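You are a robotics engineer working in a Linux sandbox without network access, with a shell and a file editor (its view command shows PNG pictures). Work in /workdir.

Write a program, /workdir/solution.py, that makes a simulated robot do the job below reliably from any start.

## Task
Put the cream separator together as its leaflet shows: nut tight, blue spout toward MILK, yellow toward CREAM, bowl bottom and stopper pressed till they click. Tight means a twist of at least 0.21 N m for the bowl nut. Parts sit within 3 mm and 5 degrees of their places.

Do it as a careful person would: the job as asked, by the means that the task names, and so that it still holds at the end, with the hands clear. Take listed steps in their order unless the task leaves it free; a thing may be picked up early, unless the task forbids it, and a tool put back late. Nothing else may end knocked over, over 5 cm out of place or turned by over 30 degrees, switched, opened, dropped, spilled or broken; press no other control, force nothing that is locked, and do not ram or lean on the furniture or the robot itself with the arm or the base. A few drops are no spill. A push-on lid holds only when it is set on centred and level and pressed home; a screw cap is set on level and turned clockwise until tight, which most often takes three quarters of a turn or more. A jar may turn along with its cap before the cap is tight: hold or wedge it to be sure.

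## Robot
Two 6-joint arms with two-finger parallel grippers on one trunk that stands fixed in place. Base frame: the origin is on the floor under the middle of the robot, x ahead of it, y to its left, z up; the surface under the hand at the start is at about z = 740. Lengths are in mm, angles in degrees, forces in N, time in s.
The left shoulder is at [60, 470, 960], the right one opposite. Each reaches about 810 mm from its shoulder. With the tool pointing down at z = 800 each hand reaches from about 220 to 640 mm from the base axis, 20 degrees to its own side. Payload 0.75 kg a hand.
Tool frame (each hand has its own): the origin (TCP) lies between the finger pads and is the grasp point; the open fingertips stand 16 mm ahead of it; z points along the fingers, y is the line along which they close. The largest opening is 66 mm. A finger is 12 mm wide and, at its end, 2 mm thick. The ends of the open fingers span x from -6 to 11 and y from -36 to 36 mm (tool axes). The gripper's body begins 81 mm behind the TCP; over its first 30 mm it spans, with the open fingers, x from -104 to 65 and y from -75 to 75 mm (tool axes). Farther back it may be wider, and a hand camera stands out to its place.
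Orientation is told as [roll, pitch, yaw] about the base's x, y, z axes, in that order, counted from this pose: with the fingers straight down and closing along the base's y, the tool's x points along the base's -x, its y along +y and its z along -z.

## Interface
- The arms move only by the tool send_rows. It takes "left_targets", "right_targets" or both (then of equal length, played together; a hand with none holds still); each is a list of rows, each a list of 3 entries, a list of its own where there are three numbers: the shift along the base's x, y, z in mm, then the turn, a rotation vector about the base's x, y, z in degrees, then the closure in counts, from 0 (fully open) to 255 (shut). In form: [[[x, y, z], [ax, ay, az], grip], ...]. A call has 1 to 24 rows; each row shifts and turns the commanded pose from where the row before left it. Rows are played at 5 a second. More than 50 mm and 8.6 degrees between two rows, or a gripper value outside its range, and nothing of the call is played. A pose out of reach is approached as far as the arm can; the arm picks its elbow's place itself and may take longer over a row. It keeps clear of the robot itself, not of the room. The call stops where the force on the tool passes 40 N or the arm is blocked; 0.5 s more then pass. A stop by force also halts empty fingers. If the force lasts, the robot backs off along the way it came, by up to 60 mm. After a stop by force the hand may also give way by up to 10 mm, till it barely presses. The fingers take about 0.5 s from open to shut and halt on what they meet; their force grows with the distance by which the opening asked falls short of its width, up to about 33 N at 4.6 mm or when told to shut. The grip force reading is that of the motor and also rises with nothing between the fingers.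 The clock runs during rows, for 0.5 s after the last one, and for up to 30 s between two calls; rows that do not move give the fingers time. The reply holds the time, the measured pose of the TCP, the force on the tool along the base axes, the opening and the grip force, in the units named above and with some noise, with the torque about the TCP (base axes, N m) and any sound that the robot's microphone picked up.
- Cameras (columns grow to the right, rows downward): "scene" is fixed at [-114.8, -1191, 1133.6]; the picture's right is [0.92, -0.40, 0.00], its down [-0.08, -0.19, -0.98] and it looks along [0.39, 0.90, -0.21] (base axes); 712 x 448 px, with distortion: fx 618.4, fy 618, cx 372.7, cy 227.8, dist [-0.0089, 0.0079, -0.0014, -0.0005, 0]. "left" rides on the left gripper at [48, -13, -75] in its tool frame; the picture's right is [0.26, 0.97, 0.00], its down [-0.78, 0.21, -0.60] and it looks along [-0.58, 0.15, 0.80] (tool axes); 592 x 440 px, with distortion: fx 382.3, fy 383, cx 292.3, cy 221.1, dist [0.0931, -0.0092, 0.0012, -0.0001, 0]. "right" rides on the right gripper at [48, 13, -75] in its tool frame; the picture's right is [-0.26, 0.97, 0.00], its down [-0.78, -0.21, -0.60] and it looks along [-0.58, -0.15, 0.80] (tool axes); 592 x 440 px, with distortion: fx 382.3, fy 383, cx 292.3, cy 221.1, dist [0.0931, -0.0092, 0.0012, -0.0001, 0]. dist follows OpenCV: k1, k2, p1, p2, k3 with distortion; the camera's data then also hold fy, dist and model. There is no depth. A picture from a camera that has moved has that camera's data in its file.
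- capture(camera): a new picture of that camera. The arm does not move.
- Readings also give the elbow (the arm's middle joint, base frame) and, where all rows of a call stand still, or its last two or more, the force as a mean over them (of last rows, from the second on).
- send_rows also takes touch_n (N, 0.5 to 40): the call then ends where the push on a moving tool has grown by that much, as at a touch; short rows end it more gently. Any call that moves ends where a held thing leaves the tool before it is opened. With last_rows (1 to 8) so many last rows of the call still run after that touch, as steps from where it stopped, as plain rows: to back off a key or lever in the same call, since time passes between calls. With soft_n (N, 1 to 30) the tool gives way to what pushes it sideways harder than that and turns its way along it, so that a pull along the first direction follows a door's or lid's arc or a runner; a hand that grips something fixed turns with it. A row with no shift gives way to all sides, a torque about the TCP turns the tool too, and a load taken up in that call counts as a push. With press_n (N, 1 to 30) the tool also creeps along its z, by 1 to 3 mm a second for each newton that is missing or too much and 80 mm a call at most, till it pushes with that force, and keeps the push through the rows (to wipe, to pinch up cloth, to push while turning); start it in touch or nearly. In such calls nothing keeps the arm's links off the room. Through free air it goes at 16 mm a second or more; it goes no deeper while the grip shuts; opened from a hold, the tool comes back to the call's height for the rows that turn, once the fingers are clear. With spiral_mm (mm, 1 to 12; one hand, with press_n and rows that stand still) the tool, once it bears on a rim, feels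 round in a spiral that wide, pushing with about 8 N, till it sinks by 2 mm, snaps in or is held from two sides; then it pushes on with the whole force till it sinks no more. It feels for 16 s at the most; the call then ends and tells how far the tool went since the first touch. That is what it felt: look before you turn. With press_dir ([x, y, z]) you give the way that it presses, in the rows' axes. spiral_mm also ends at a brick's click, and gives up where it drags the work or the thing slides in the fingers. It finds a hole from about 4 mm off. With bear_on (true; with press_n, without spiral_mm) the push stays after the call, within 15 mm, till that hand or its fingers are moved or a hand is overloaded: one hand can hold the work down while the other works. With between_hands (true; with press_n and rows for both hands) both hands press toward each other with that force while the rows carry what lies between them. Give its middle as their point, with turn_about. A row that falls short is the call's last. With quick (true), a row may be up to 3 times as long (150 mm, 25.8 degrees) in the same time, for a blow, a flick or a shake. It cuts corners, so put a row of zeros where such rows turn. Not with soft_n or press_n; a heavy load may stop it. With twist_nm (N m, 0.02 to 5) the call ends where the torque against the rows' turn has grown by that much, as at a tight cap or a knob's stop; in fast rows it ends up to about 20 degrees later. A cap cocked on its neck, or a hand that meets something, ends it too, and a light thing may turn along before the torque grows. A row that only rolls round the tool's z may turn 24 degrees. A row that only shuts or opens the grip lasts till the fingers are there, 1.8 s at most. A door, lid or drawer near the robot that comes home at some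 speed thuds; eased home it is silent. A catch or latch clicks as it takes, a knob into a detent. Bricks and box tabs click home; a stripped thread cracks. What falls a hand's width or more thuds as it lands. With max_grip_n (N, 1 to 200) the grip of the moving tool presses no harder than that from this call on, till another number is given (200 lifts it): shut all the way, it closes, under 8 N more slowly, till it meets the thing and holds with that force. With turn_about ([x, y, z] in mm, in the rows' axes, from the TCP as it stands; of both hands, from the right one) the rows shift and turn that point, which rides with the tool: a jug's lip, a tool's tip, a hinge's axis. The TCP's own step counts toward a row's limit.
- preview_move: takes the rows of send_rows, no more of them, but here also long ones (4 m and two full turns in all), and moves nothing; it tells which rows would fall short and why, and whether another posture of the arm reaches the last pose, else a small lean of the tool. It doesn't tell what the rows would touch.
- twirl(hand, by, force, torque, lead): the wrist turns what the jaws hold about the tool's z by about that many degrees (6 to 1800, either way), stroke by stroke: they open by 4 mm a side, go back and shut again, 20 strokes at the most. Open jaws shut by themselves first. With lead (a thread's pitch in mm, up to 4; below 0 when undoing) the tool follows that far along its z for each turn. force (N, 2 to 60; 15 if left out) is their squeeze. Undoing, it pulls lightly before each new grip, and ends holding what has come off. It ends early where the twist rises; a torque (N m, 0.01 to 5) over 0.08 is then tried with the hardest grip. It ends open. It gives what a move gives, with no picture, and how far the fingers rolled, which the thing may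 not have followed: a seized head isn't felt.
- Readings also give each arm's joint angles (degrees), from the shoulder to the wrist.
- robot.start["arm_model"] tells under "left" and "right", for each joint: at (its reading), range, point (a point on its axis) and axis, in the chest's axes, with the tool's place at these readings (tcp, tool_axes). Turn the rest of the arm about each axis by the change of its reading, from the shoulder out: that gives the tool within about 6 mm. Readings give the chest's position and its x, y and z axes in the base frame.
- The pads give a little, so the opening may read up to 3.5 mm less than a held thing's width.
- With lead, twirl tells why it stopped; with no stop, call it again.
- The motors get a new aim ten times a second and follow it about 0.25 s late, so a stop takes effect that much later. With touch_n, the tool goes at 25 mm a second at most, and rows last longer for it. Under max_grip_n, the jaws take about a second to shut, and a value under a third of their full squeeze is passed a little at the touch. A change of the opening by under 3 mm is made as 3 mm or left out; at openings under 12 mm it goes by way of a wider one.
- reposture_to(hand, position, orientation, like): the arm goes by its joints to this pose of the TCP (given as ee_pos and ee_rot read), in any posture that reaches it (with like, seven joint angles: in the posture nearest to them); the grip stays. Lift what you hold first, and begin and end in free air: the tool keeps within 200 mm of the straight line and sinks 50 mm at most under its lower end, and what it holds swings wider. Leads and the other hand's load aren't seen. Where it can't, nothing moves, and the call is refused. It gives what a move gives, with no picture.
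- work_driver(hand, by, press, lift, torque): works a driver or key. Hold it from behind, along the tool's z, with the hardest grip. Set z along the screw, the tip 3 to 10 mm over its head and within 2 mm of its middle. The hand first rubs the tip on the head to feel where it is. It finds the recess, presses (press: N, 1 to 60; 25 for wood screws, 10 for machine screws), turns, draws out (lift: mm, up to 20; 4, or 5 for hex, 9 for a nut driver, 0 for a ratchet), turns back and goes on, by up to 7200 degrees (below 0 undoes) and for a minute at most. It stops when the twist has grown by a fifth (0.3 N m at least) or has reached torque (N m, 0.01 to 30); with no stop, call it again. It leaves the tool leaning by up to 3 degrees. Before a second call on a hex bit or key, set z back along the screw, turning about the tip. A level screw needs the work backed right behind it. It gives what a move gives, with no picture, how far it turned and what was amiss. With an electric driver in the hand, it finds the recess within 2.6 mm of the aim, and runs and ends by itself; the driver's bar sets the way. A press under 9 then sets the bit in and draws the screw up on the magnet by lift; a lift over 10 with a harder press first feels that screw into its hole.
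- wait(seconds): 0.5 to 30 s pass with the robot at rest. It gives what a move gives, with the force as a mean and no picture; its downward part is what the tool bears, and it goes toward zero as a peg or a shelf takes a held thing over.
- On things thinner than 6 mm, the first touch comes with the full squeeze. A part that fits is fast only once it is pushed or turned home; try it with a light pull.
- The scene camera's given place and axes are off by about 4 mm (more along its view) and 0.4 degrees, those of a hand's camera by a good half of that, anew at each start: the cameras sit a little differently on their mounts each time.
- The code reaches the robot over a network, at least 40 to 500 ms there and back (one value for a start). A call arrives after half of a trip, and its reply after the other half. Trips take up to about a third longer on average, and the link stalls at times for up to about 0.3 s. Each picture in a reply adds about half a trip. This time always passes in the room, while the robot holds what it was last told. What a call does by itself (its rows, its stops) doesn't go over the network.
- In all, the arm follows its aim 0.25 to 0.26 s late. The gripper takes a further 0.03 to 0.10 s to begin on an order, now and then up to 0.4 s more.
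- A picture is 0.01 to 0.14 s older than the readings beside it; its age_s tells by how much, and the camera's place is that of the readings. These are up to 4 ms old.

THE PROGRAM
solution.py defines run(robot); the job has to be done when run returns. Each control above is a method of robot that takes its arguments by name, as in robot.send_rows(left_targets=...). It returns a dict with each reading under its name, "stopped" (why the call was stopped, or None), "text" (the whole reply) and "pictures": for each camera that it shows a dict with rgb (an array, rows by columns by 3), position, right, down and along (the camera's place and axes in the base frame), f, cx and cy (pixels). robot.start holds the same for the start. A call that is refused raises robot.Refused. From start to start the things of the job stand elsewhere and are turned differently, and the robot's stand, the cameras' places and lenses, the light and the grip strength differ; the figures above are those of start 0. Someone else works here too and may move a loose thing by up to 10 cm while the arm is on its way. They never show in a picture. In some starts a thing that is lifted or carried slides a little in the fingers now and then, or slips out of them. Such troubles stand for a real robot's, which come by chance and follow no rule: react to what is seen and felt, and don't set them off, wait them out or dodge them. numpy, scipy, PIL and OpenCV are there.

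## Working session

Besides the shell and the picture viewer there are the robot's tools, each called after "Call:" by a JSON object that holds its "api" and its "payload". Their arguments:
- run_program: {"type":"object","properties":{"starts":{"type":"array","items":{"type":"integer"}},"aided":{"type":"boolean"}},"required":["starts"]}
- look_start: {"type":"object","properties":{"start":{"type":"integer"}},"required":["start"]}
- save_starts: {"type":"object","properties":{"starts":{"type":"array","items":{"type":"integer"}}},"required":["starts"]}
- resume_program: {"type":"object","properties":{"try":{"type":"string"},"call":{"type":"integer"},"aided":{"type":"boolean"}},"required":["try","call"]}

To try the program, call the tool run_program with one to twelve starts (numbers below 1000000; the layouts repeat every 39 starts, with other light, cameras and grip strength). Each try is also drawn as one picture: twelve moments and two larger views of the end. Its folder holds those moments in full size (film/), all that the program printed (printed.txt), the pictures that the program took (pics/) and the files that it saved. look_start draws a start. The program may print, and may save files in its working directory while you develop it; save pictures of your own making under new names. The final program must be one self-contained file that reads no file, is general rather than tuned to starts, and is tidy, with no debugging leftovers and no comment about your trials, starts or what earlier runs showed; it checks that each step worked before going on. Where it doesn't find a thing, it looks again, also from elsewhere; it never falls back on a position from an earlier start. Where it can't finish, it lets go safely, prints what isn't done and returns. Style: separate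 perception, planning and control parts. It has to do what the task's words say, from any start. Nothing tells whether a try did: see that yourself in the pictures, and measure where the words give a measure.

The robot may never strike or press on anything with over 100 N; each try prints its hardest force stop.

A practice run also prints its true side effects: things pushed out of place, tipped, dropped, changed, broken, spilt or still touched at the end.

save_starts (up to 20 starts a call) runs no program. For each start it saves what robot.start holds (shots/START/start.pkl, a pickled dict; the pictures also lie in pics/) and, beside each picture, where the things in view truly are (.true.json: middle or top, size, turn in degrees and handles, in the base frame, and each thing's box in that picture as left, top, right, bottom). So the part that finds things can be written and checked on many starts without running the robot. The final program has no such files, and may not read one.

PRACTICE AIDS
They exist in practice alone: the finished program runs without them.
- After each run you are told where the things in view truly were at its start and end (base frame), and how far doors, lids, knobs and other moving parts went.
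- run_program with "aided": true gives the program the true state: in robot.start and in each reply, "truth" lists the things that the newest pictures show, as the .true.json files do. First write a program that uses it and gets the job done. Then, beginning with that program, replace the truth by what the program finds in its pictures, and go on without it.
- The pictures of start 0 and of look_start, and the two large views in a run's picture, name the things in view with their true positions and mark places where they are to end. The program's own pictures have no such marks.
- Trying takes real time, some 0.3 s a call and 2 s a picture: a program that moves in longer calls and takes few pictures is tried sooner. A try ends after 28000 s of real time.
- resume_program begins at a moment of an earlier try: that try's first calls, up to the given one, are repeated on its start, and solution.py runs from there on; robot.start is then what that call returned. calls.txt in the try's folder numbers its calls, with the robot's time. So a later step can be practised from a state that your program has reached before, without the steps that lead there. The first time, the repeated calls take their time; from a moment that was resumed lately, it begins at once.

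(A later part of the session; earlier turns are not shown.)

```bash
cd /workdir; cat src/35_job* src/50_control*
```

```text
# ======================================================================================
# Planning: the leaflet's steps
# ======================================================================================

@dataclass(frozen=True)
class Step:
    """A part, the kind that it fits onto, and the heights of its foot above the table.

    It begins to fit closely at entry and is home at seat. It falls the last drop, or is screwed down the last thread.
    With play, it can stand off the middle of its seat.
    """
    name: str
    kind: str
    onto: str
    seat: float
    entry: float
    drop: float = 0.0
    thread: float = 0.0
    clicks: bool = False
    play: bool = False


STEPS = (
    Step("bowl bottom", "bottom", "base", 69, 83, clicks=True),
    Step("rubber ring", "ring", "bottom", 77, 89, drop=10.5),
    Step("first steel disc", "disc", "bottom", 90, 133),
    Step("second steel disc", "disc", "bottom", 98, 133),
    Step("third steel disc", "disc", "bottom", 106, 133),
    Step("brass disc", "disc", "bottom", 114, 133),
    Step("bowl hood", "hood", "bottom", 82, 90),
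    Step("bowl nut", "nut", "bottom", 147, 161, thread=10.4),
    Step("blue spout", "blue", "base", 58, 67, drop=2, play=True),
    Step("yellow spout", "yellow", "blue", 116, 123, drop=2, play=True),
    Step("float chamber", "chamber", "yellow", 162, 169, drop=2, play=True),
    Step("float", "float", "chamber", 175, 201, drop=2, play=True),
    Step("milk can", "can", "chamber", 189, 201, drop=2, play=True),
    Step("stopper", "stopper", "can", 203, 218, drop=3, clicks=True),
)
STEP_OF = {step.kind: step for step in STEPS}


def seat_of(step, base, milk):
    """The pose of a step's part at home on the base, whose label points to MILK along the heading milk."""
    return pose(base.place + step.seat * UP, turn(2, milk + np.pi * (step.kind == "yellow")))


def goal_of(step, base, milk):
    """Where the hand has to bring a step's part."""
    top = max([base.shape.height] + [other.seat + SHAPES[other.kind].height for other in STEPS[:STEPS.index(step)]])
    short = step.drop + step.thread
    return Goal(shift(z=short) @ seat_of(step, base, milk), top + 14 - step.seat - short, 60 * DEG * bool(step.thread))


def is_down(thing, seat):
    """Whether a part rests level at the height of its seat. The slim stopper's height shows only roughly."""
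    off = thing.place - seat[:3, 3]
    return (np.hypot(*off[:2]) < 4.5 and abs(off[2]) < (7 if thing.kind == "stopper" else 2)
            and lean(thing.pose) < 3.5 * DEG)


def misfit(thing, seat):
    """How far a part stands off the middle, or its nozzle off its way, as a share of what is allowed."""
    off = difference(thing.pose, seat)
    return max(np.hypot(*off[:2]) / 3, abs(off[5]) / (5 * DEG) * bool(thing.shape.boxes))


# ======================================================================================
# Control: one arm
# ======================================================================================

class Stopped(Trouble):
    """The robot ended a move early."""


class Link:
    """The line to the robot; keeps the newest readings."""

    def __init__(self, robot):
        self.robot = robot
        self.readings = robot.start
        self.heard = []

    @property
    def clicked(self):
        return any("click" in sound or "snap" in sound for sound in self.heard)

    def call(self, control, **arguments):
        try:
            reply = getattr(self.robot, control)(**arguments)
        except self.robot.Refused as refusal:
            raise Trouble(f"the robot refused {control}: {refusal}") from refusal
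        if "time_s" in reply:
            self.readings = reply
        if reply.get("heard"):
            self.heard.append(str(reply["heard"]))
        return reply


class Arm:
    """Moves one hand to true poses.

    A joint sags under the arm's weight, and it only starts once its command leads it by its friction band. The
    arm keeps count of each joint's command, adds sag and band to it, and learns from where the joints come to rest.
    """

    SAG = np.array([0.73, 0.4, 0.2]) * DEG
    BAND = np.array([0.11, 0.2, 0.45, 0.18, 0.24, 0.12]) * DEG
    STICKING = np.array([0.1, 0.15, 0.13, 0.15, 0.15, 0.15]) * DEG
    STILL = np.array([0.025, 0.03, 0.04, 0.07, 0.06, 0.15]) * DEG
    STIFFNESS = np.array([60.0, 350, 260, 80, 75, 20])
    FULL_OPENING = 66.0

    def __init__(self, link, side):
        start = link.robot.start
        self.link, self.side = link, side
        self.model = ArmModel(start["arm_model"][side], np.array(start["chest position"]))
        self.grip = 0
        self.q = self._read_joints()
        self.bias = np.zeros(6)
        self.trust = np.zeros(6)
        self.sent = self.q + self._rest(self.q)

    def reading(self, name):
        return self.link.readings[f"{self.side}_{name}"]

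    def read_pose(self):
        rotation = Rotation.from_euler("xyz", self.reading("ee_rot"), degrees=True).as_matrix()
        return pose(self.reading("ee_pos"), rotation) @ pointing_down()

    def _read_joints(self):
        return self.model.read_joints(self.read_pose())

    @property
    def pose(self):
        return self.model.hand_pose(self.q)

    @property
    def opening(self):
        return self.reading("opening")

    @property
    def force(self):
        return np.array(self.reading("ft_force"))

    @property
    def twist(self):
        """The torque against turning clockwise about the fingers' direction."""
        return -np.array(self.reading("wrist_torque")) @ self.read_pose()[:3, 2]

    def refresh(self):
        self.q = self._read_joints()

    def _rest(self, q):
        """The command's lead that just holds the joints where they are."""
        lead = self.bias.copy()
        lead[self.model.SAGGING] -= self.SAG * self.model.loads(q)
        return lead

    def _band(self, q):
        return self.BAND + np.eye(6)[1] * 0.5 * DEG * abs(self.model.loads(q)[0])

    @property
    def slack(self):
        """The part of the command's lead that friction and contacts take up."""
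        return wrap(self.sent - self.q - self._rest(self.q))

    def _rows(self, commands):
        """Rows that take the command from where it stands through these joint angles."""
        tools = self.model.read_pose(np.vstack([self.sent, commands]))
        rows = []
        for before, after in zip(tools, tools[1:]):
            step = difference(after, before) / [1, 1, 1, DEG, DEG, DEG]
            count = int(max(np.linalg.norm(step[:3]) / 48, np.linalg.norm(step[3:]) / 8.3)) + 1
            rows += [[(step[:3] / count).tolist(), (step[3:] / count).tolist(), self.grip]] * count
        return rows

    def command(self, commands, **options):
        """Plays joint commands as they are."""
        rows = self._rows(commands)
        for first in range(0, len(rows), 24):
            reply = self.link.call("send_rows", **{self.side + "_targets": rows[first:first + 24]}, **options)
            stop = reply["stopped"] or next((str(reply[key]) for key in reply if "out of reach" in key), None)
            if stop:
                self.lose_count()
                raise Stopped(f"the {self.side} arm: {stop}")
        self.refresh()
        self.sent = commands[-1]

    def lose_count(self):
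        """After a stop, or a move that the robot made by itself, the command's place is not known."""
        self.refresh()
        self.bias, self.trust = np.zeros(6), np.zeros(6)
        self.sent = self.q + self._rest(self.q)

    def follow(self, path, free=True, **options):
        """Runs through joint angles. With free, nothing but friction is taken to hold the joints back."""
        if np.isnan(path).any():
            raise Trouble(f"the {self.side} arm can't reach there")
        self.refresh()
        slack, mark = self.slack, self.q.copy()
        way, since, commands = np.zeros(6), self.q.copy(), []
        for q in path:
            moves = np.abs(q - mark) > self.STILL
            new_way = np.where(moves, np.sign(q - mark), way)
            since = np.where(new_way != way, mark, since)
            way, mark = new_way, np.where(moves, q, mark)
            band, long = self._band(mark), np.clip(np.abs(mark - since) / (3 * DEG), 0, 1)
            pushing = way * np.clip(way * slack, band * (0.8 + 0.2 * long), band + self.STICKING * (1 - long))
            slack = np.where(moves, pushing, slack)
            commands.append(mark + self._rest(mark) + slack)
        self.command(np.array(commands), **options)
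        if free:
            sliding = way * (self.q - since) > 0.25 * DEG
            self.trust = np.where(sliding, np.minimum(self.trust + 1, 3), self.trust)
            band = self._band(self.q)
            beyond = self.slack - np.clip(self.slack, -band - self.STICKING, band + self.STICKING)
            self.bias += np.where(sliding, (self.slack - way * band) / np.maximum(self.trust, 1), beyond / 2)

    @staticmethod
    def _shares(count):
        """Shares of a way in even steps that shorten at the end."""
        steps = np.r_[np.ones(count - 1), 0.65, 0.35] if count > 1 else np.ones(1)
        return np.cumsum(steps) / steps.sum()

    def line(self, goal, step=25.0, free=True):
        """A straight move of the hand."""
        self.refresh()
        start = self.pose
        way = difference(goal, start)
        count = int(max(np.linalg.norm(way[:3]) / step, np.linalg.norm(way[3:]) / (5 * DEG))) + 1
        path = self.model.joints(np.array([nudged(start, way * s) for s in self._shares(count)]))
        self.follow(path, free)

    def settle(self, goal, point=(0, 0, 0), across=0.8, up=1.0):
        """A straight move, repeated until a point of the hand frame is within the tolerances of its goal."""
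        point = np.asarray(point, float)
        for done in range(7):
            self.line(goal)
            miss = (apply(self.pose, point) - apply(goal, point)) / (1 + 0.15 * done)
            askew = np.linalg.norm(difference(self.pose, goal)[3:])
            if (np.hypot(*miss[:2]) < across and abs(miss[2]) < up and askew < 0.8 * DEG) or np.linalg.norm(self.force) > 16:
                break

    def push(self, force, point):
        """Leans with this force on a point of the hand frame: each joint's command leads by what that takes."""
        self.refresh()
        torques = self.model.jacobian(self.q, apply(self.pose, point))[:3].T @ force / 1000
        lead = torques / self.STIFFNESS
        with suppress(Stopped):
            self.command([self.q + self._rest(self.q) + lead + np.clip(lead, -self._band(self.q), self._band(self.q))])

    def relax(self):
        self.push(np.zeros(3), np.zeros(3))

    def swing(self, postures):
        """A move through postures, straight in joint space from each to the next."""
        self.refresh()
        path, last = [], self.q
        for q in postures:
            way = difference(self.model.read_pose(q), self.model.read_pose(last))
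            count = int(max(np.linalg.norm(way[:3]) / 32, np.linalg.norm(way[3:]) / (6.5 * DEG),
                            np.abs(q - last).max() / (7 * DEG))) + 1
            path += [last + (q - last) * s for s in self._shares(count)]
            last = q
        self.follow(path)

    def set_opening(self, opening):
        """Moves the fingers; once more if the jolt of their touch has stopped them."""
        self.refresh()
        self.grip = int(np.clip(round(255 * (1 - opening / self.FULL_OPENING)), 0, 255))
        try:
            self.command([self.sent])
        except Stopped:
            self.command([self.sent])
```

```bash
cd /workdir; sed -n 1,380p src/60_skills.py
```

```text
# ======================================================================================
# Control: moving about and looking
# ======================================================================================

class Explorer:
    """Both arms with their cameras, and what they know of the table. One arm works at a time."""

    SURVEY = {"right": ((330, -520), (570, -500), (570, -290), (330, -310), (330, -100), (570, -90)),
              "left": ((330, 260), (600, 300), (540, 170), (570, 0), (330, 50))}

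    def __init__(self, robot):
        self.link = Link(robot)
        self.arms = {side: Arm(self.link, side) for side in HANDS}
        self.cameras = {side: Camera(arm.model, robot.start["pictures"][side], arm.read_pose())
                        for side, arm in self.arms.items()}
        self.scene = Scene(list(self.cameras.values()))
        self.side = "left"
        self.load = None

    @property
    def arm(self):
        return self.arms[self.side]

    @property
    def planner(self):
        return Planner(self.cameras, self.scene.things + self.scene.fixtures)

    def travel(self, q):
        arm = self.arm
        arm.refresh()
        if np.isnan(q).any():
            raise Trouble(f"the {self.side} arm can't reach there")
        arm.swing(self.planner.route(self.side, arm.q, q, arm.opening, self.load))

    def go_to(self, hand):
        self.travel(self.arm.model.joints(hand))

    def open_up(self):
        """Opens the fingers as wide as there is room for, which clears the camera's view."""
        arm, planner = self.arm, self.planner
        for opening in np.arange(arm.FULL_OPENING, arm.opening + 3, -8):
            if planner.gaps(self.side, arm.q[None], opening)[0] > 7:
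                return arm.set_opening(opening)

    def park(self):
        shoulder = self.arm.model.shoulder
        outwards = 15 * DEG * np.sign(shoulder[1])
        self.go_to(pose(shoulder + [250, 250 * outwards, 10], pointing_down(outwards)))

    def use(self, side):
        """Takes the other arm out of the way first."""
        if side != self.side:
            self.park()
            self.side = side

    def picture(self):
        data = self.link.call("capture", camera=self.side)["pictures"][self.side]
        return Picture.read(self.cameras[self.side], data, self.arm.opening)

    def look(self):
        picture = self.picture()
        self.scene.update(picture)
        return picture

    def go_see(self, point, distance, sides=HANDS, shun=(), side_on=UP):
        """Takes a camera to where it shows the point; False if there is no such place."""
        postures = {side: self.arms[side].q for side in sides}
        view = self.planner.view(postures, point, distance, shun, side_on)
        if view is not None:
            self.use(view[0])
            self.travel(view[1])
            self.open_up()
        return view is not None

    def survey(self):
        """Looks over the table, which also calibrates cameras and arms. Returns the pictures."""
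        self.scene.fixtures = [Thing("leaflet", shift(600, y, TABLE), None) for y in (-430, 0, 430)]
        pictures = []
        for side, spots in self.SURVEY.items():
            own = [self.picture() for spot in spots if self.go_see(np.r_[spot, TABLE], 310, [side])]
            self.cameras[side].find_mount(own)
            pictures += own
        self.scene.survey(pictures)
        return pictures

    def search(self, kinds, views):
        """Looks from place after place until no thing of these kinds is missing. Returns the pictures."""
        pictures = []
        for done in range(views):
            if not set(kinds) & set(self.scene.missing()):
                break
            spot = self.scene.likeliest_spot()
            note("search", missing=self.scene.missing(), spot=spot)
            if self.go_see(spot, (270, 220)[done % 2], shun=[picture.eye[:3, 3] for picture in pictures]):
                pictures.append(self.look())
                note("searched", missing=self.scene.missing(), draw=(pictures[-1], [(t.shape, t.pose) for t in self.scene.things if t.shown_in(pictures[-1])]))
            self.scene.rule_out(spot)
        return pictures


# ======================================================================================
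# Control: taking, lowering and letting go
# ======================================================================================

class Handler(Explorer):
    """Handles parts. The load is the held part's kind and its pose in the hand frame."""

    PUSHES = (8, 14, 19, 23, 27, 31, 35, 39)

    def __init__(self, robot):
        super().__init__(robot)
        self.grip = None
        self.clear_height = 0.0

    @property
    def load_pose(self):
        return self.arm.pose @ self.load[1]

    @property
    def foot(self):
        return self.load[1][:3, 3]

    @property
    def height(self):
        return self.load_pose[2, 3] - TABLE

    def hand_for(self, at):
        return at @ inverse(self.load[1])

    def _set_load(self, load):
        self.load, self.scene.in_hand = load, load and load[0]

    def _feels_load(self):
        return -4 < self.arm.opening - self.grip.width < 2.5 and self.arm.opening > 0.25 * self.grip.width

    def grasp(self, thing, carry):
        self.use(carry.side)
        arm, self.grip = self.arm, carry.grip
        self.go_to(thing.pose @ carry.pick @ shift(z=-APPROACH))
        self.open_up()
        thing = self._sight_before_grip(thing)
        arm.set_opening(carry.grip.wide)
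        arm.line(thing.pose @ carry.pick @ shift(z=-24))
        thing = self._sight_before_grip(thing, sure=True)
        goal = thing.pose @ carry.pick
        for back in (12, 5):
            arm.line(goal @ shift(z=-back))
        arm.settle(goal, across=1.3)
        note("at grip", miss=difference(arm.pose, goal))
        self.scene.remove(thing)
        self._set_load((thing.kind, inverse(arm.pose) @ thing.pose))
        under = [other.place[2] + other.shape.height - 11 for other in self.scene.things
                 if other.placed and np.linalg.norm((other.place - thing.place)[:2]) < 60]
        self.clear_height = max([thing.place[2], *under]) + 25 - TABLE
        arm.set_opening(0)
        note("closed", miss=difference(arm.pose, goal), opening=arm.opening, width=carry.grip.width, f=arm.force)
        if not self._feels_load():
            raise Trouble(f"the fingers closed to {arm.opening:.1f} mm")
        self._set_load((thing.kind, inverse(carry.place) if thing.kind == "stopper" else inverse(arm.pose) @ thing.pose))

    def take(self, thing, carry):
        self.grasp(thing, carry)
        self.lift_clear()
        self.inspect()

    def _sight_before_grip(self, thing, sure=False):
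        picture = self.look()
        note("before grip", there=thing in self.scene.things, fresh=thing.shown_in(picture), s=thing.sightings[-1].support, share=thing.sightings[-1].share, off=axis_difference(thing.sightings[-1].pose, thing.pose), votes=thing.votes.max(), draw=(picture, [(thing.shape, thing.pose)]))
        if thing.shown_in(picture):
            return self.scene.renew(thing)
        if not sure or thing not in self.scene.things:
            self.scene.remove(thing)
            self.scene.suspect(thing.place)
            raise Trouble("the part isn't where it was")
        return thing

    def inspect(self):
        """Finds how the load lies in the hand, and refines the scene with the same picture. False if it isn't seen."""
        picture, (kind, in_hand) = self.picture(), self.load
        if not self._feels_load():
            raise Trouble("the part has left the fingers")
        seen = find_held(picture, Thing(kind, self.arm.model.hand_pose(picture.q) @ in_hand, None))
        if seen:
            self._set_load((kind, seen.in_hand))
            self.scene.update(picture, [Thing(kind, seen.pose, None)])
        return bool(seen)

    def sink(self, at, near=0.7):
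        """Lowers the load until it is near a pose, or something bears it. Returns how far above that it stays."""
        tries = 0
        while tries < 2 and (above := self.load_pose[2, 3] - at[2, 3]) > near:
            self.arm.line(self.hand_for(shift(z=max(above - 8, 0) - 1) @ at), step=4, free=False)
            note("in", miss=difference(self.load_pose, at), f=self.arm.force)
            tries = tries + 1 if above - (self.load_pose[2, 3] - at[2, 3]) < 1 else 0
        return self.load_pose[2, 3] - at[2, 3]

    def lift_clear(self):
        """Draws the load up, off what it stood on."""
        hand, at, way = self.arm.pose, self.load_pose, self.clear_height - self.height
        for z in np.linspace(0, way, int(way // 27) + 2)[1:] if way > 3 else ():
            self.arm.line(lifted(hand, at, z), step=9, free=False)

    def let_go(self):
        arm = self.arm
        arm.relax()
        arm.set_opening(self.grip.narrow)
        self._set_load(None)
        self.back_off()

    def back_off(self):
        arm = self.arm
        hand = arm.pose
        for back in (8, 20, 45):
            arm.line(hand @ shift(z=-back))
        self.open_up()

    def set_down(self, spot, place):
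        """Sets the load on the table, with the hand about at the pose place on it."""
        kind, hand = self.load[0], spot.pose @ place

        def aim():
            return spot.pose if SHAPES[kind].boxes else aimed(pose(spot.pose[:3, 3], hand @ self.load[1]), spot.pose[:3, 2])

        self.go_to(self.hand_for(shift(z=spot.above) @ aim()))
        self.clear_height = self.height
        self.inspect()
        self.arm.line(self.hand_for(shift(z=14) @ aim()))
        self.arm.line(self.hand_for(shift(z=5) @ aim()))
        if self.sink(aim()) > 4:
            raise Trouble("something lies where the part was to be set down")
        thing = Thing.on_table(kind, self.load_pose)
        thing.pose = aimed(self.load_pose, thing.pose[:3, 2])
        self.let_go()
        self.scene.things.append(thing)
        if not thing.shown_in(self.look()):
            self.scene.remove(thing)
            self.scene.suspect(thing.place)

    def press(self, point, lowest):
        """Pushes a point of the hand frame down harder and harder until it clicks, but not below lowest."""
        arm = self.arm
        for force in self.PUSHES:
            if self.link.clicked or arm.force[2] > 33 or apply(arm.pose, point)[2] < lowest:
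                break
            arm.push(-force * UP, point)
            note("push", F=force, z=apply(arm.pose, point)[2] - TABLE, f=arm.force)
        arm.relax()


# ======================================================================================
# Control: the assembly
# ======================================================================================

class Assembler(Handler):
    """Works through the leaflet's steps."""

    PITCH = 1.8
    TIGHT = 0.21
    AMPLE = 1.5 * TIGHT

    def __init__(self, robot):
        super().__init__(robot)
        self.base = self.milk = self.area = None
        self.topmost = None
        self.attempt = 0

    # ---------------------------------------------------------------- finding out

    def prepare(self):
        pictures = self.survey()
        pictures += self.search(["base"], 8)
        for base in self.scene.all_of("base"):
            pictures += [self.picture() for side in HANDS[::-1] if self.go_see(base.place, 290, [side])]
            self.scene.survey(pictures)
        if not self.scene.all_of("base"):
            raise Trouble("the separator's base isn't to be seen")
        self.base = self.scene.all_of("base")[0]
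        self.base.placed = True
        self.scene.fixtures = [find_leaflet(self.base, pictures)]
        pictures += self.search(KINDS, 14)
        self.scene.fixtures += [Thing("rest", pose(np.r_[ring.place[:2], TABLE]), None)
                                for ring in self.scene.all_of("ring")]
        self.area = self.scene.outline()
        for around in np.array([180, 140, 220, 90, 270, 0]) * DEG:
            self.milk = milk_heading(self.base, pictures)
            if self.milk is not None:
                return
            if self.go_see(self.base.place + 25 * UP, 210, side_on=unit(np.array([np.cos(around), np.sin(around), 0.9]))):
                pictures.append(self.look())
        raise Trouble("the label on the base can't be read")

    def candidates(self, step):
        """The loose things that would do for a step."""
        loose = self.scene.loose(step.kind)
        if step.kind != "disc" or not loose:
            return loose
        if "disc" in self.scene.missing():
            brass = [disc for disc in loose if disc.paleness < 0.35]
        else:
            brass = [min(loose, key=lambda disc: disc.paleness)]
        return [disc for disc in loose if (disc in brass) == ("brass" in step.name)]

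    def on_stack(self, kind):
        return [thing for thing in self.scene.all_of(kind) if thing.placed][-1]

    def seat(self, step, give=0.0):
        """The pose of a step's part at home on the part that it fits onto, and by give nearer the base's axis."""
        off = (self.on_stack(step.onto).place - self.base.place)[:2]
        return shift(*unit(off) * max(np.linalg.norm(off) - give, 0)) @ seat_of(step, self.base, self.milk)

    # ---------------------------------------------------------------- fetching

    def fetch(self, step):
        """Takes a step's part so that it can go to its seat, if need be by way of a spot on the table."""
        goal = goal_of(step, self.base, self.milk)
        for hop in range(4):
            self.search([step.kind], 14)
            planner, things = self.planner, self.candidates(step)
            if not things:
                raise Trouble("the part isn't to be seen")
            carry, thing = min(((planner.carry(thing, goal), thing) for thing in things),
                               key=lambda option: option[0].cost if option[0] else np.inf)
            direct = carry.cost if carry else np.inf
            relay = direct > 3.5 + 2 * hop and planner.relay(thing, goal, self.area, planner)
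            note("plan", direct=direct, relay=relay and relay[0], side=carry and carry.side, tilt=carry and np.arccos(-carry.place[2, 2]) / DEG)
            if relay and relay[0] + 2 < direct:
                self.move(thing, *relay[1:])
            elif carry:
                self.take(thing, carry)
                return goal, carry
            else:
                break
        raise Trouble("no arm can bring the part to its place")

    def move(self, thing, spot, carry):
        note("move", kind=thing.kind, start=thing.place, to=spot.pose[:3, 3], side=carry.side, cost=carry.cost)
        self.take(thing, carry)
        self.set_down(spot, carry.place)

    def planner_before(self, step):
        """A planner for the table as it will be when a step is due."""
        earlier = STEPS[len([thing for thing in self.scene.things if thing.placed]) - 1:STEPS.index(step)]
        stacked = [Thing(other.kind, seat_of(other, self.base, self.milk), None) for other in earlier]
        for thing in stacked:
            thing.placed = True
        used = {other.kind for other in earlier} - {step.kind}
        return self.planner.changed([thing for kind in used for thing in self.scene.loose(kind)], stacked)

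    def make_room(self, step):
        """Moves away later parts that would be hard to get at once this step's part is on."""
        following = STEPS[STEPS.index(step) + 1:]
        self.search([later.kind for later in following], 6)
        for later in following:
            for thing in self.candidates(later) if later.kind != step.kind else ():
                if np.linalg.norm(thing.place - self.base.place) > 230:
                    continue
                due = self.planner_before(later)
                if due.pick_cost(thing) < 4:
                    continue
                now, then = self.planner.pick_cost(thing), self.planner_before(following[0]).pick_cost(thing)
                note("room", kind=thing.kind, now=now, then=then)
                if now < 3 or now + 0.3 < then:
                    relay = self.planner.relay(thing, goal_of(later, self.base, self.milk), self.area, due)
                    if relay:
                        self.move(thing, *relay[1:])

    # ---------------------------------------------------------------- fitting

    def insert(self, step, goal, carry):
        """Brings the load over its seat and lowers it onto that, feeling round if it catches on a rim."""
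        arm, hand = self.arm, goal.pose @ carry.place
        end = step.seat + step.drop + step.thread

        def aim(height, off=(0, 0)):
            seat = self.seat(step, give=0.5 if height > step.entry else 1.2)
            turned = seat if SHAPES[step.kind].boxes else aimed(hand @ self.load[1], UP)
            return pose(np.r_[seat[:2, 3] + off, TABLE + height], turned)
```

```bash
cd /workdir; sed -n 381,740p src/60_skills.py
```

```text
        top = end + goal.above
        self.go_to(self.hand_for(aim(top)))
        self.clear_height = top
        if not self.inspect():
            raise Trouble("the part doesn't show in the hand")
        for z in sorted({top - 7, *np.arange(step.entry + 8, top - 15, 22)}, reverse=True):
            arm.line(self.hand_for(aim(z)), step=12)
            note("down", z=z, miss=difference(self.load_pose, aim(z)), f=arm.force)
        offs = np.vstack([np.zeros((4, 3)), circle_points(1, 0, 4), circle_points(2, 0, 6)])[:, :2]
        for done, off in enumerate(offs):
            self.inspect()
            arm.settle(self.hand_for(aim(step.entry + 2.5, off)), self.foot)
            note("entry", miss=difference(self.load_pose, aim(step.entry + 2.5)), f=arm.force)
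            if step.kind == "ring":
                return arm.settle(self.hand_for(aim(end)), self.foot)
            arm.line(self.hand_for(aim(step.entry - 4.5, off)), step=4, free=False)
            note("in", miss=difference(self.load_pose, aim(step.entry - 4)), f=arm.force)
            if self.height < step.entry - 1.7:
                above = self.sink(aim(end), 2 if step.drop else 0.7)
                aside = np.linalg.norm((self.load_pose - aim(end))[:2, 3])
                if above < min((step.entry - end) / 2, 4) and (not step.thread or aside < 1.5 + 0.1 * done):
                    return
            arm.line(self.hand_for(aim(step.entry + 7)), step=6, free=False)
        raise Trouble("the part doesn't go down to its seat")

    def find_seated(self, step, picture):
        """A step's part as the picture shows it on or near its seat, or None."""
        thing = Thing(step.kind, self.seat(step), None)
        if step.kind == "stopper" and unit(picture.eye[:3, 3] - thing.place)[2] > np.cos(8 * DEG):
            return None
        others = [other for other in self.scene.things if other.placed and other is not self.topmost]
        found = find_near(picture, thing, others, 3 if step.play else 1.5, 7 + step.thread)
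        note("seated", off=found and difference(found.pose, thing.pose), draw=(picture, [(thing.shape, found.pose)] if found else []))
        return found

    def sight_seated(self, step):
        """Looks for a step's part on the stack, from where the hand is and then from better places."""
        seat, shape, found = self.seat(step), SHAPES[step.kind], []
        top = apply(seat, np.array([50 * bool(shape.boxes), 0, shape.height]))
        eyes = [top + 190 * UP]
        for attempt in range(3):
            if attempt and not self.go_see(top, 190, shun=eyes):
                break
            picture = self.picture()
            eyes.append(picture.eye[:3, 3])
            thing = self.find_seated(step, picture)
            self.scene.update(picture)
            found += [thing] if thing else []
            if thing and (is_down(thing, seat) or len(found) > 1):
                return thing
        return found[0] if found else None

    # ---------------------------------------------------------------- the nut

    def turn_nut(self, nut, sweep, **options):
        """Turns the hand about the nut's axis, clockwise, and follows the thread."""
        arm = self.arm
        angles = np.linspace(0, sweep, int(abs(sweep) / (8 * DEG)) + 2)[1:]
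        poses = about(nut.pose, -angles) @ arm.pose
        poses[:, 2, 3] -= self.PITCH * np.maximum(angles, 0) / (2 * np.pi)
        arm.follow(arm.model.joints(poses), free=sweep < 0, **options)

    def nip_up(self, nut, idle):
        """Turns by small steps, which bound the twist. Returns the twist that the nut has borne twice.

        The fingers slide over the knurls, so the twist that they pass on rises and falls.
        """
        twists = [0.0]
        while len(twists) < 2 or (len(twists) < 16 and sorted(twists)[-2] < self.AMPLE):
            self.turn_nut(nut, 4 * DEG)
            twists.append(self.arm.twist - idle)
        note("nip", twists=np.array(twists), idle=idle)
        return sorted(twists)[-2]

    def tighten(self, step):
        """Screws the nut down stroke by stroke, and nips it up."""
        nut, seat = self.find_seated(step, self.picture()) or self.sight_seated(step), self.seat(step)
        if nut is None:
            raise Trouble("the nut doesn't show on its thread")

        def raise_to(z):
            nut.pose = shift(z=np.clip(z - seat[2, 3], 0, step.thread)) @ seat

        raise_to(nut.place[2])
        side, hand, sweep = self.planner.stroke(nut)
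        note("stroke", side=side, sweep=sweep / DEG, tilt=np.arccos(-hand[2, 2]) / DEG)
        self.use(side)
        arm, self.grip = self.arm, GRIPS["nut"]
        self.go_to(nut.pose @ hand @ shift(z=-45))
        arm.set_opening(self.grip.narrow)
        arm.line(nut.pose @ hand @ shift(z=-15))
        snug, idle, nips = False, [0.06], []
        for _ in range(int(9 * 2 * np.pi / sweep) + 6):
            arm.settle(nut.pose @ hand, across=1.2, up=1.2)
            seen = self.find_seated(step, self.picture())
            if seen is not None:
                raise_to((seen.place[2] + nut.place[2]) / 2)
            arm.set_opening(0)
            if not self._feels_load():
                raise Trouble(f"the fingers closed to {arm.opening:.1f} mm")
            start = heading(arm.pose[:3, 1])
            if snug:
                nips.append(self.nip_up(nut, np.percentile(idle, 40)))
                if nips[-1] >= self.AMPLE or sum(nip > 1.15 * self.TIGHT for nip in nips) >= 3:
                    return self.let_go()
                snug = nips[-1] > 0.5 * self.TIGHT
            else:
                try:
                    self.turn_nut(nut, sweep, twist_nm=0.18)
                    idle.append(arm.twist)
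                    snug = nut.place[2] < seat[2, 3] + 0.3
                except Stopped:
                    snug = True
                note("turned", twist=arm.twist, snug=snug, f=arm.force, z=nut.place[2] - TABLE)
            turned = wrap(start - heading(arm.pose[:3, 1]) - sweep / 2) + sweep / 2
            raise_to(nut.place[2] - self.PITCH * turned / (2 * np.pi))
            arm.relax()
            arm.set_opening(self.grip.narrow)
            self.turn_nut(nut, -turned)
        raise Trouble("the nut doesn't get tight")

    # ---------------------------------------------------------------- the job

    def reach_down(self, side, hand):
        """Brings the shut fingers down to just above a pose."""
        self.use(side)
        self.arm.set_opening(0)
        self.go_to(shift(z=35) @ hand)
        self.arm.line(shift(z=12) @ hand)
        self.arm.settle(shift(z=4) @ hand)

    def withdraw(self, hand):
        for z in (10, 35):
            self.arm.line(shift(z=z) @ hand, free=z > 10)
        self.open_up()

    def press_home(self, thing):
        """Presses on the top of a part on the stack with the shut fingers."""
        top = apply(thing.pose, thing.shape.height * UP)
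        side, hand = self.planner.poke(top)
        self.reach_down(side, hand)
        self.arm.line(shift(z=-2) @ hand, step=4, free=False)
        note("poked", z=self.arm.pose[2, 3] - TABLE, miss=difference(self.arm.pose, hand), f=self.arm.force)
        self.press(apply(inverse(hand), top), top[2] - 8)
        self.withdraw(hand)

    def nudge_ring(self, ring, seat):
        """Pushes the low side of a ring that hangs on the boss inwards, so that its high side slips off that."""
        low = heading(ring.pose[:3, 2])
        inwards = -np.array([np.cos(low), np.sin(low), 0])
        foot = max(ring.place[2] - ring.shape.radius * np.sin(lean(ring.pose)), seat[2, 3])
        way = 11 + max((seat[:3, 3] - ring.place) @ inwards, 0)
        beside = np.r_[seat[:2, 3], foot + 1.5] - (ring.shape.radius - 0.5 + way) * inwards
        side, hand = self.planner.poke(beside, low + np.array([90, -90]) * DEG)
        self.reach_down(side, hand)
        self.arm.settle(hand)
        for inside in (way - 5, way, 0):
            self.arm.line(pose(inside * inwards) @ hand, step=4, free=False)
            note("nudge", miss=difference(self.arm.pose, pose(inside * inwards) @ hand), low=low / DEG, f=self.arm.force)
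        self.withdraw(hand)

    def put_on(self, step):
        self.make_room(step)
        self.insert(step, *self.fetch(step))
        if step.clicks and step.onto == "base":
            self.press(self.foot, TABLE + step.seat - 3)
        if step.thread:
            self.arm.push(-4 * UP, self.foot)
            self.turn_nut(Thing(step.kind, aimed(self.load_pose, UP), None), 60 * DEG)
        self.let_go()
        self.stack(step)

    def stack(self, step):
        """Enters a step's part in the scene as standing in its seat."""
        self.topmost = Thing(step.kind, self.seat(step), spread(1, 1, 0.5))
        self.topmost.placed = True
        self.scene.things.append(self.topmost)

    def finish(self, step):
        """Tightens or presses home a part that is on the stack, and checks by sight that it sits in its place."""
        if step.thread:
            self.tighten(step)
        seat, thing = self.seat(step), self.sight_seated(step)
        if thing and step.clicks and not self.link.clicked:
            self.press_home(thing)
            if not self.link.clicked:
                raise Trouble("the part doesn't click")
            thing = self.sight_seated(step)
        for _ in range(4):
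            if thing and step.kind == "ring" and not is_down(thing, seat):
                self.nudge_ring(thing, seat)
                thing = self.sight_seated(step)
        if not thing or not is_down(thing, seat):
            raise Trouble("the part doesn't show in its seat")
        if step.play:
            note("misfit", share=misfit(thing, seat_of(step, self.base, self.milk)), off=difference(thing.pose, seat_of(step, self.base, self.milk)))
            if not self.sits_well(step, thing):
                raise Trouble("the part stands askew in its seat")
            self.topmost.pose = pose(np.r_[thing.place[:2], seat[2, 3]], aimed(thing.pose, UP))

    def sits_well(self, step, thing):
        """At first, leaves a good margin for what comes on top."""
        allowed = min(0.75 + 0.05 * self.attempt, 0.9) if step.play else np.inf
        return is_down(thing, self.seat(step)) and misfit(thing, seat_of(step, self.base, self.milk)) < allowed

    def free_hand(self):
        """Sets down what the hand holds, or else opens it, and takes it away from things."""
        arm = self.arm
        arm.relax()
        if self.load and self._feels_load():
            self.lift_clear()
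            self.inspect()
            spot = self.planner.refuge(self.side, Thing(self.load[0], self.load_pose, None), self.load[1], self.grip, self.area)
            return self.set_down(*spot)
        self.drop_load()

    def drop_load(self):
        arm = self.arm
        if self.load:
            self.scene.suspect(self.load_pose[:3, 3])
        self._set_load(None)
        if arm.opening < arm.FULL_OPENING - 2:
            arm.set_opening(max(arm.opening, self.grip.narrow))
            self.back_off()

    def recover(self, step):
        """After a trouble: frees the hand and finds out whether the step's part has stayed on the stack."""
        try:
            self.free_hand()
        except Trouble as trouble:
            print(f"{step.name}: {trouble}")
            self.drop_load()
        if self.topmost is None and step.kind in self.scene.missing():
            self.stack(step)
        if self.topmost is not None:
            thing = self.sight_seated(step)
            if not (thing and (self.sits_well(step, thing) or step.clicks or step.thread or step.kind == "ring")):
                self.scene.things.remove(self.topmost)
                self.topmost = None
                if thing:
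                    self.scene.add_loose(thing)
                else:
                    self.scene.suspect(self.base.place)

    def do(self, step):
        self.topmost = None
        self.link.heard.clear()
        for self.attempt in range(7):
            try:
                if self.attempt:
                    self.recover(step)
                if self.topmost is None:
                    self.put_on(step)
                return self.finish(step)
            except Trouble as trouble:
                print(f"{step.name}: {trouble}")
                note("TROUBLE", why=str(trouble))
        raise Trouble(f"gave up on the {step.name}")

    # ---------------------------------------------------------------- the last check

    def sight_stack(self):
        """Looks at the stack from each nozzle's side. The hidden float is taken to have moved with its chamber."""
        pictures = []
        for outwards in turn(2, self.milk + np.array([0, np.pi]))[:, :3, 0]:
            if self.go_see(self.base.place + 60 * outwards + 150 * UP, 280, side_on=unit(outwards + UP)):
                pictures.append(self.look())
        before = self.on_stack("chamber").place
        for kind in ("blue", "yellow", "chamber", "can"):
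            thing = self.on_stack(kind)
            at = find_in_stack(pictures, thing, [other for other in self.scene.things if other is not thing])
            if at is None:
                raise Trouble(f"the {STEP_OF[kind].name} doesn't show in its seat")
            thing.pose = at
        self.on_stack("float").pose = pose(self.on_stack("chamber").place - before) @ self.on_stack("float").pose
        self.on_stack("stopper").pose = self.seat(STEP_OF["stopper"])
        note("checked", draw=(pictures[0], [(t.shape, t.pose) for t in self.scene.things if t.kind in ("blue", "yellow", "can")]))
        note("checked2", draw=(pictures[-1], [(t.shape, t.pose) for t in self.scene.things if t.kind in ("blue", "yellow", "can")]))

    def turn_spout(self, spout, angle):
        side, hands = self.planner.swivel(spout, angle)
        note("swivel", side=side, angle=angle / DEG, tilt=np.arccos(-hands[0][2, 2]) / DEG, hand=hands[0][:3, 2])
        self.reach_down(side, hands[0])
        self.arm.follow(self.arm.model.joints(hands), free=False)
        note("swivelled", miss=difference(self.arm.pose, hands[-1]), f=self.arm.force)
        clear = about(spout.pose, -np.sign(angle) * 7 * DEG) @ hands[-1]
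        self.arm.line(clear, step=5, free=False)
        self.withdraw(clear)

    def centre_stack(self):
        """Slides the can towards the axis, and a little beyond. The parts under it follow within their play."""
        step, chamber, can = STEP_OF["can"], self.on_stack("chamber"), self.on_stack("can")
        way = (self.base.place - (chamber.place + self.on_stack("float").place) / 2)[:2]
        carry = self.planner.carry(can, Goal(can.pose, 0))
        if carry is None:
            raise Trouble("no arm can take hold of the can")
        self.scene.things.remove(can)
        self.scene.add_loose(Thing("can", can.pose, None))
        try:
            self.grasp(self.scene.loose("can")[0], carry)
            self.inspect()
            for beyond in (1.2, 0):
                place = np.r_[chamber.place[:2] + way + beyond * unit(way), TABLE + step.seat + step.drop]
                self.arm.settle(self.hand_for(pose(place, aimed(self.load_pose, UP))), self.foot, across=0.6, up=2)
                note("centred", at=self.load_pose[:3, 3] - self.base.place, aim=place - self.base.place, f=self.arm.force)
        finally:
            self.let_go()
            self.scene.things = [thing for thing in self.scene.things if thing.kind != "can"] + [can]

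    def trim(self):
        """Checks the parts with play once more, since pressing may have shifted or turned them, and sets them right."""
        for done in range(8):
            try:
                self.sight_stack()
                misses = {step: difference(self.on_stack(step.kind).pose, seat_of(step, self.base, self.milk)) for step in STEPS if step.play}
                note("misses", **{step.kind: miss[[0, 1, 5]] / [1, 1, DEG] for step, miss in misses.items()})
                shifted = max(np.hypot(*miss[:2]) for miss in misses.values()) / 3
                spout = max((STEP_OF["blue"], STEP_OF["yellow"]), key=lambda step: abs(misses[step][5]))
                turned = abs(misses[spout][5]) / (5 * DEG)
                if max(shifted, turned) < min(0.78 + 0.03 * done, 0.9):
                    return
                if turned > shifted:
                    self.turn_spout(self.on_stack(spout.kind), -misses[spout][5])
                else:
                    self.centre_stack()
            except Trouble as trouble:
                print(f"last check: {trouble}")
                note("TROUBLE", why=str(trouble))
                self.drop_load()
        raise Trouble("the parts don't all stand true in their seats")

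    def stand_back(self):
        """Lets go of everything and takes both hands away."""
        for action in (self.free_hand, self.drop_load, self.park):
            try:
                action()
            except Trouble as trouble:
                print(f"while standing back: {trouble}")


def run(robot):
    assembler, left = Assembler(robot), list(STEPS)
    try:
        assembler.prepare()
        while left:
            assembler.do(left[0])
            left.pop(0)
        assembler.trim()
    except Trouble as trouble:
        print(trouble)
    assembler.stand_back()
    print("Not done: " + ", ".join(step.name for step in left) if left else "The separator is put together.")
```

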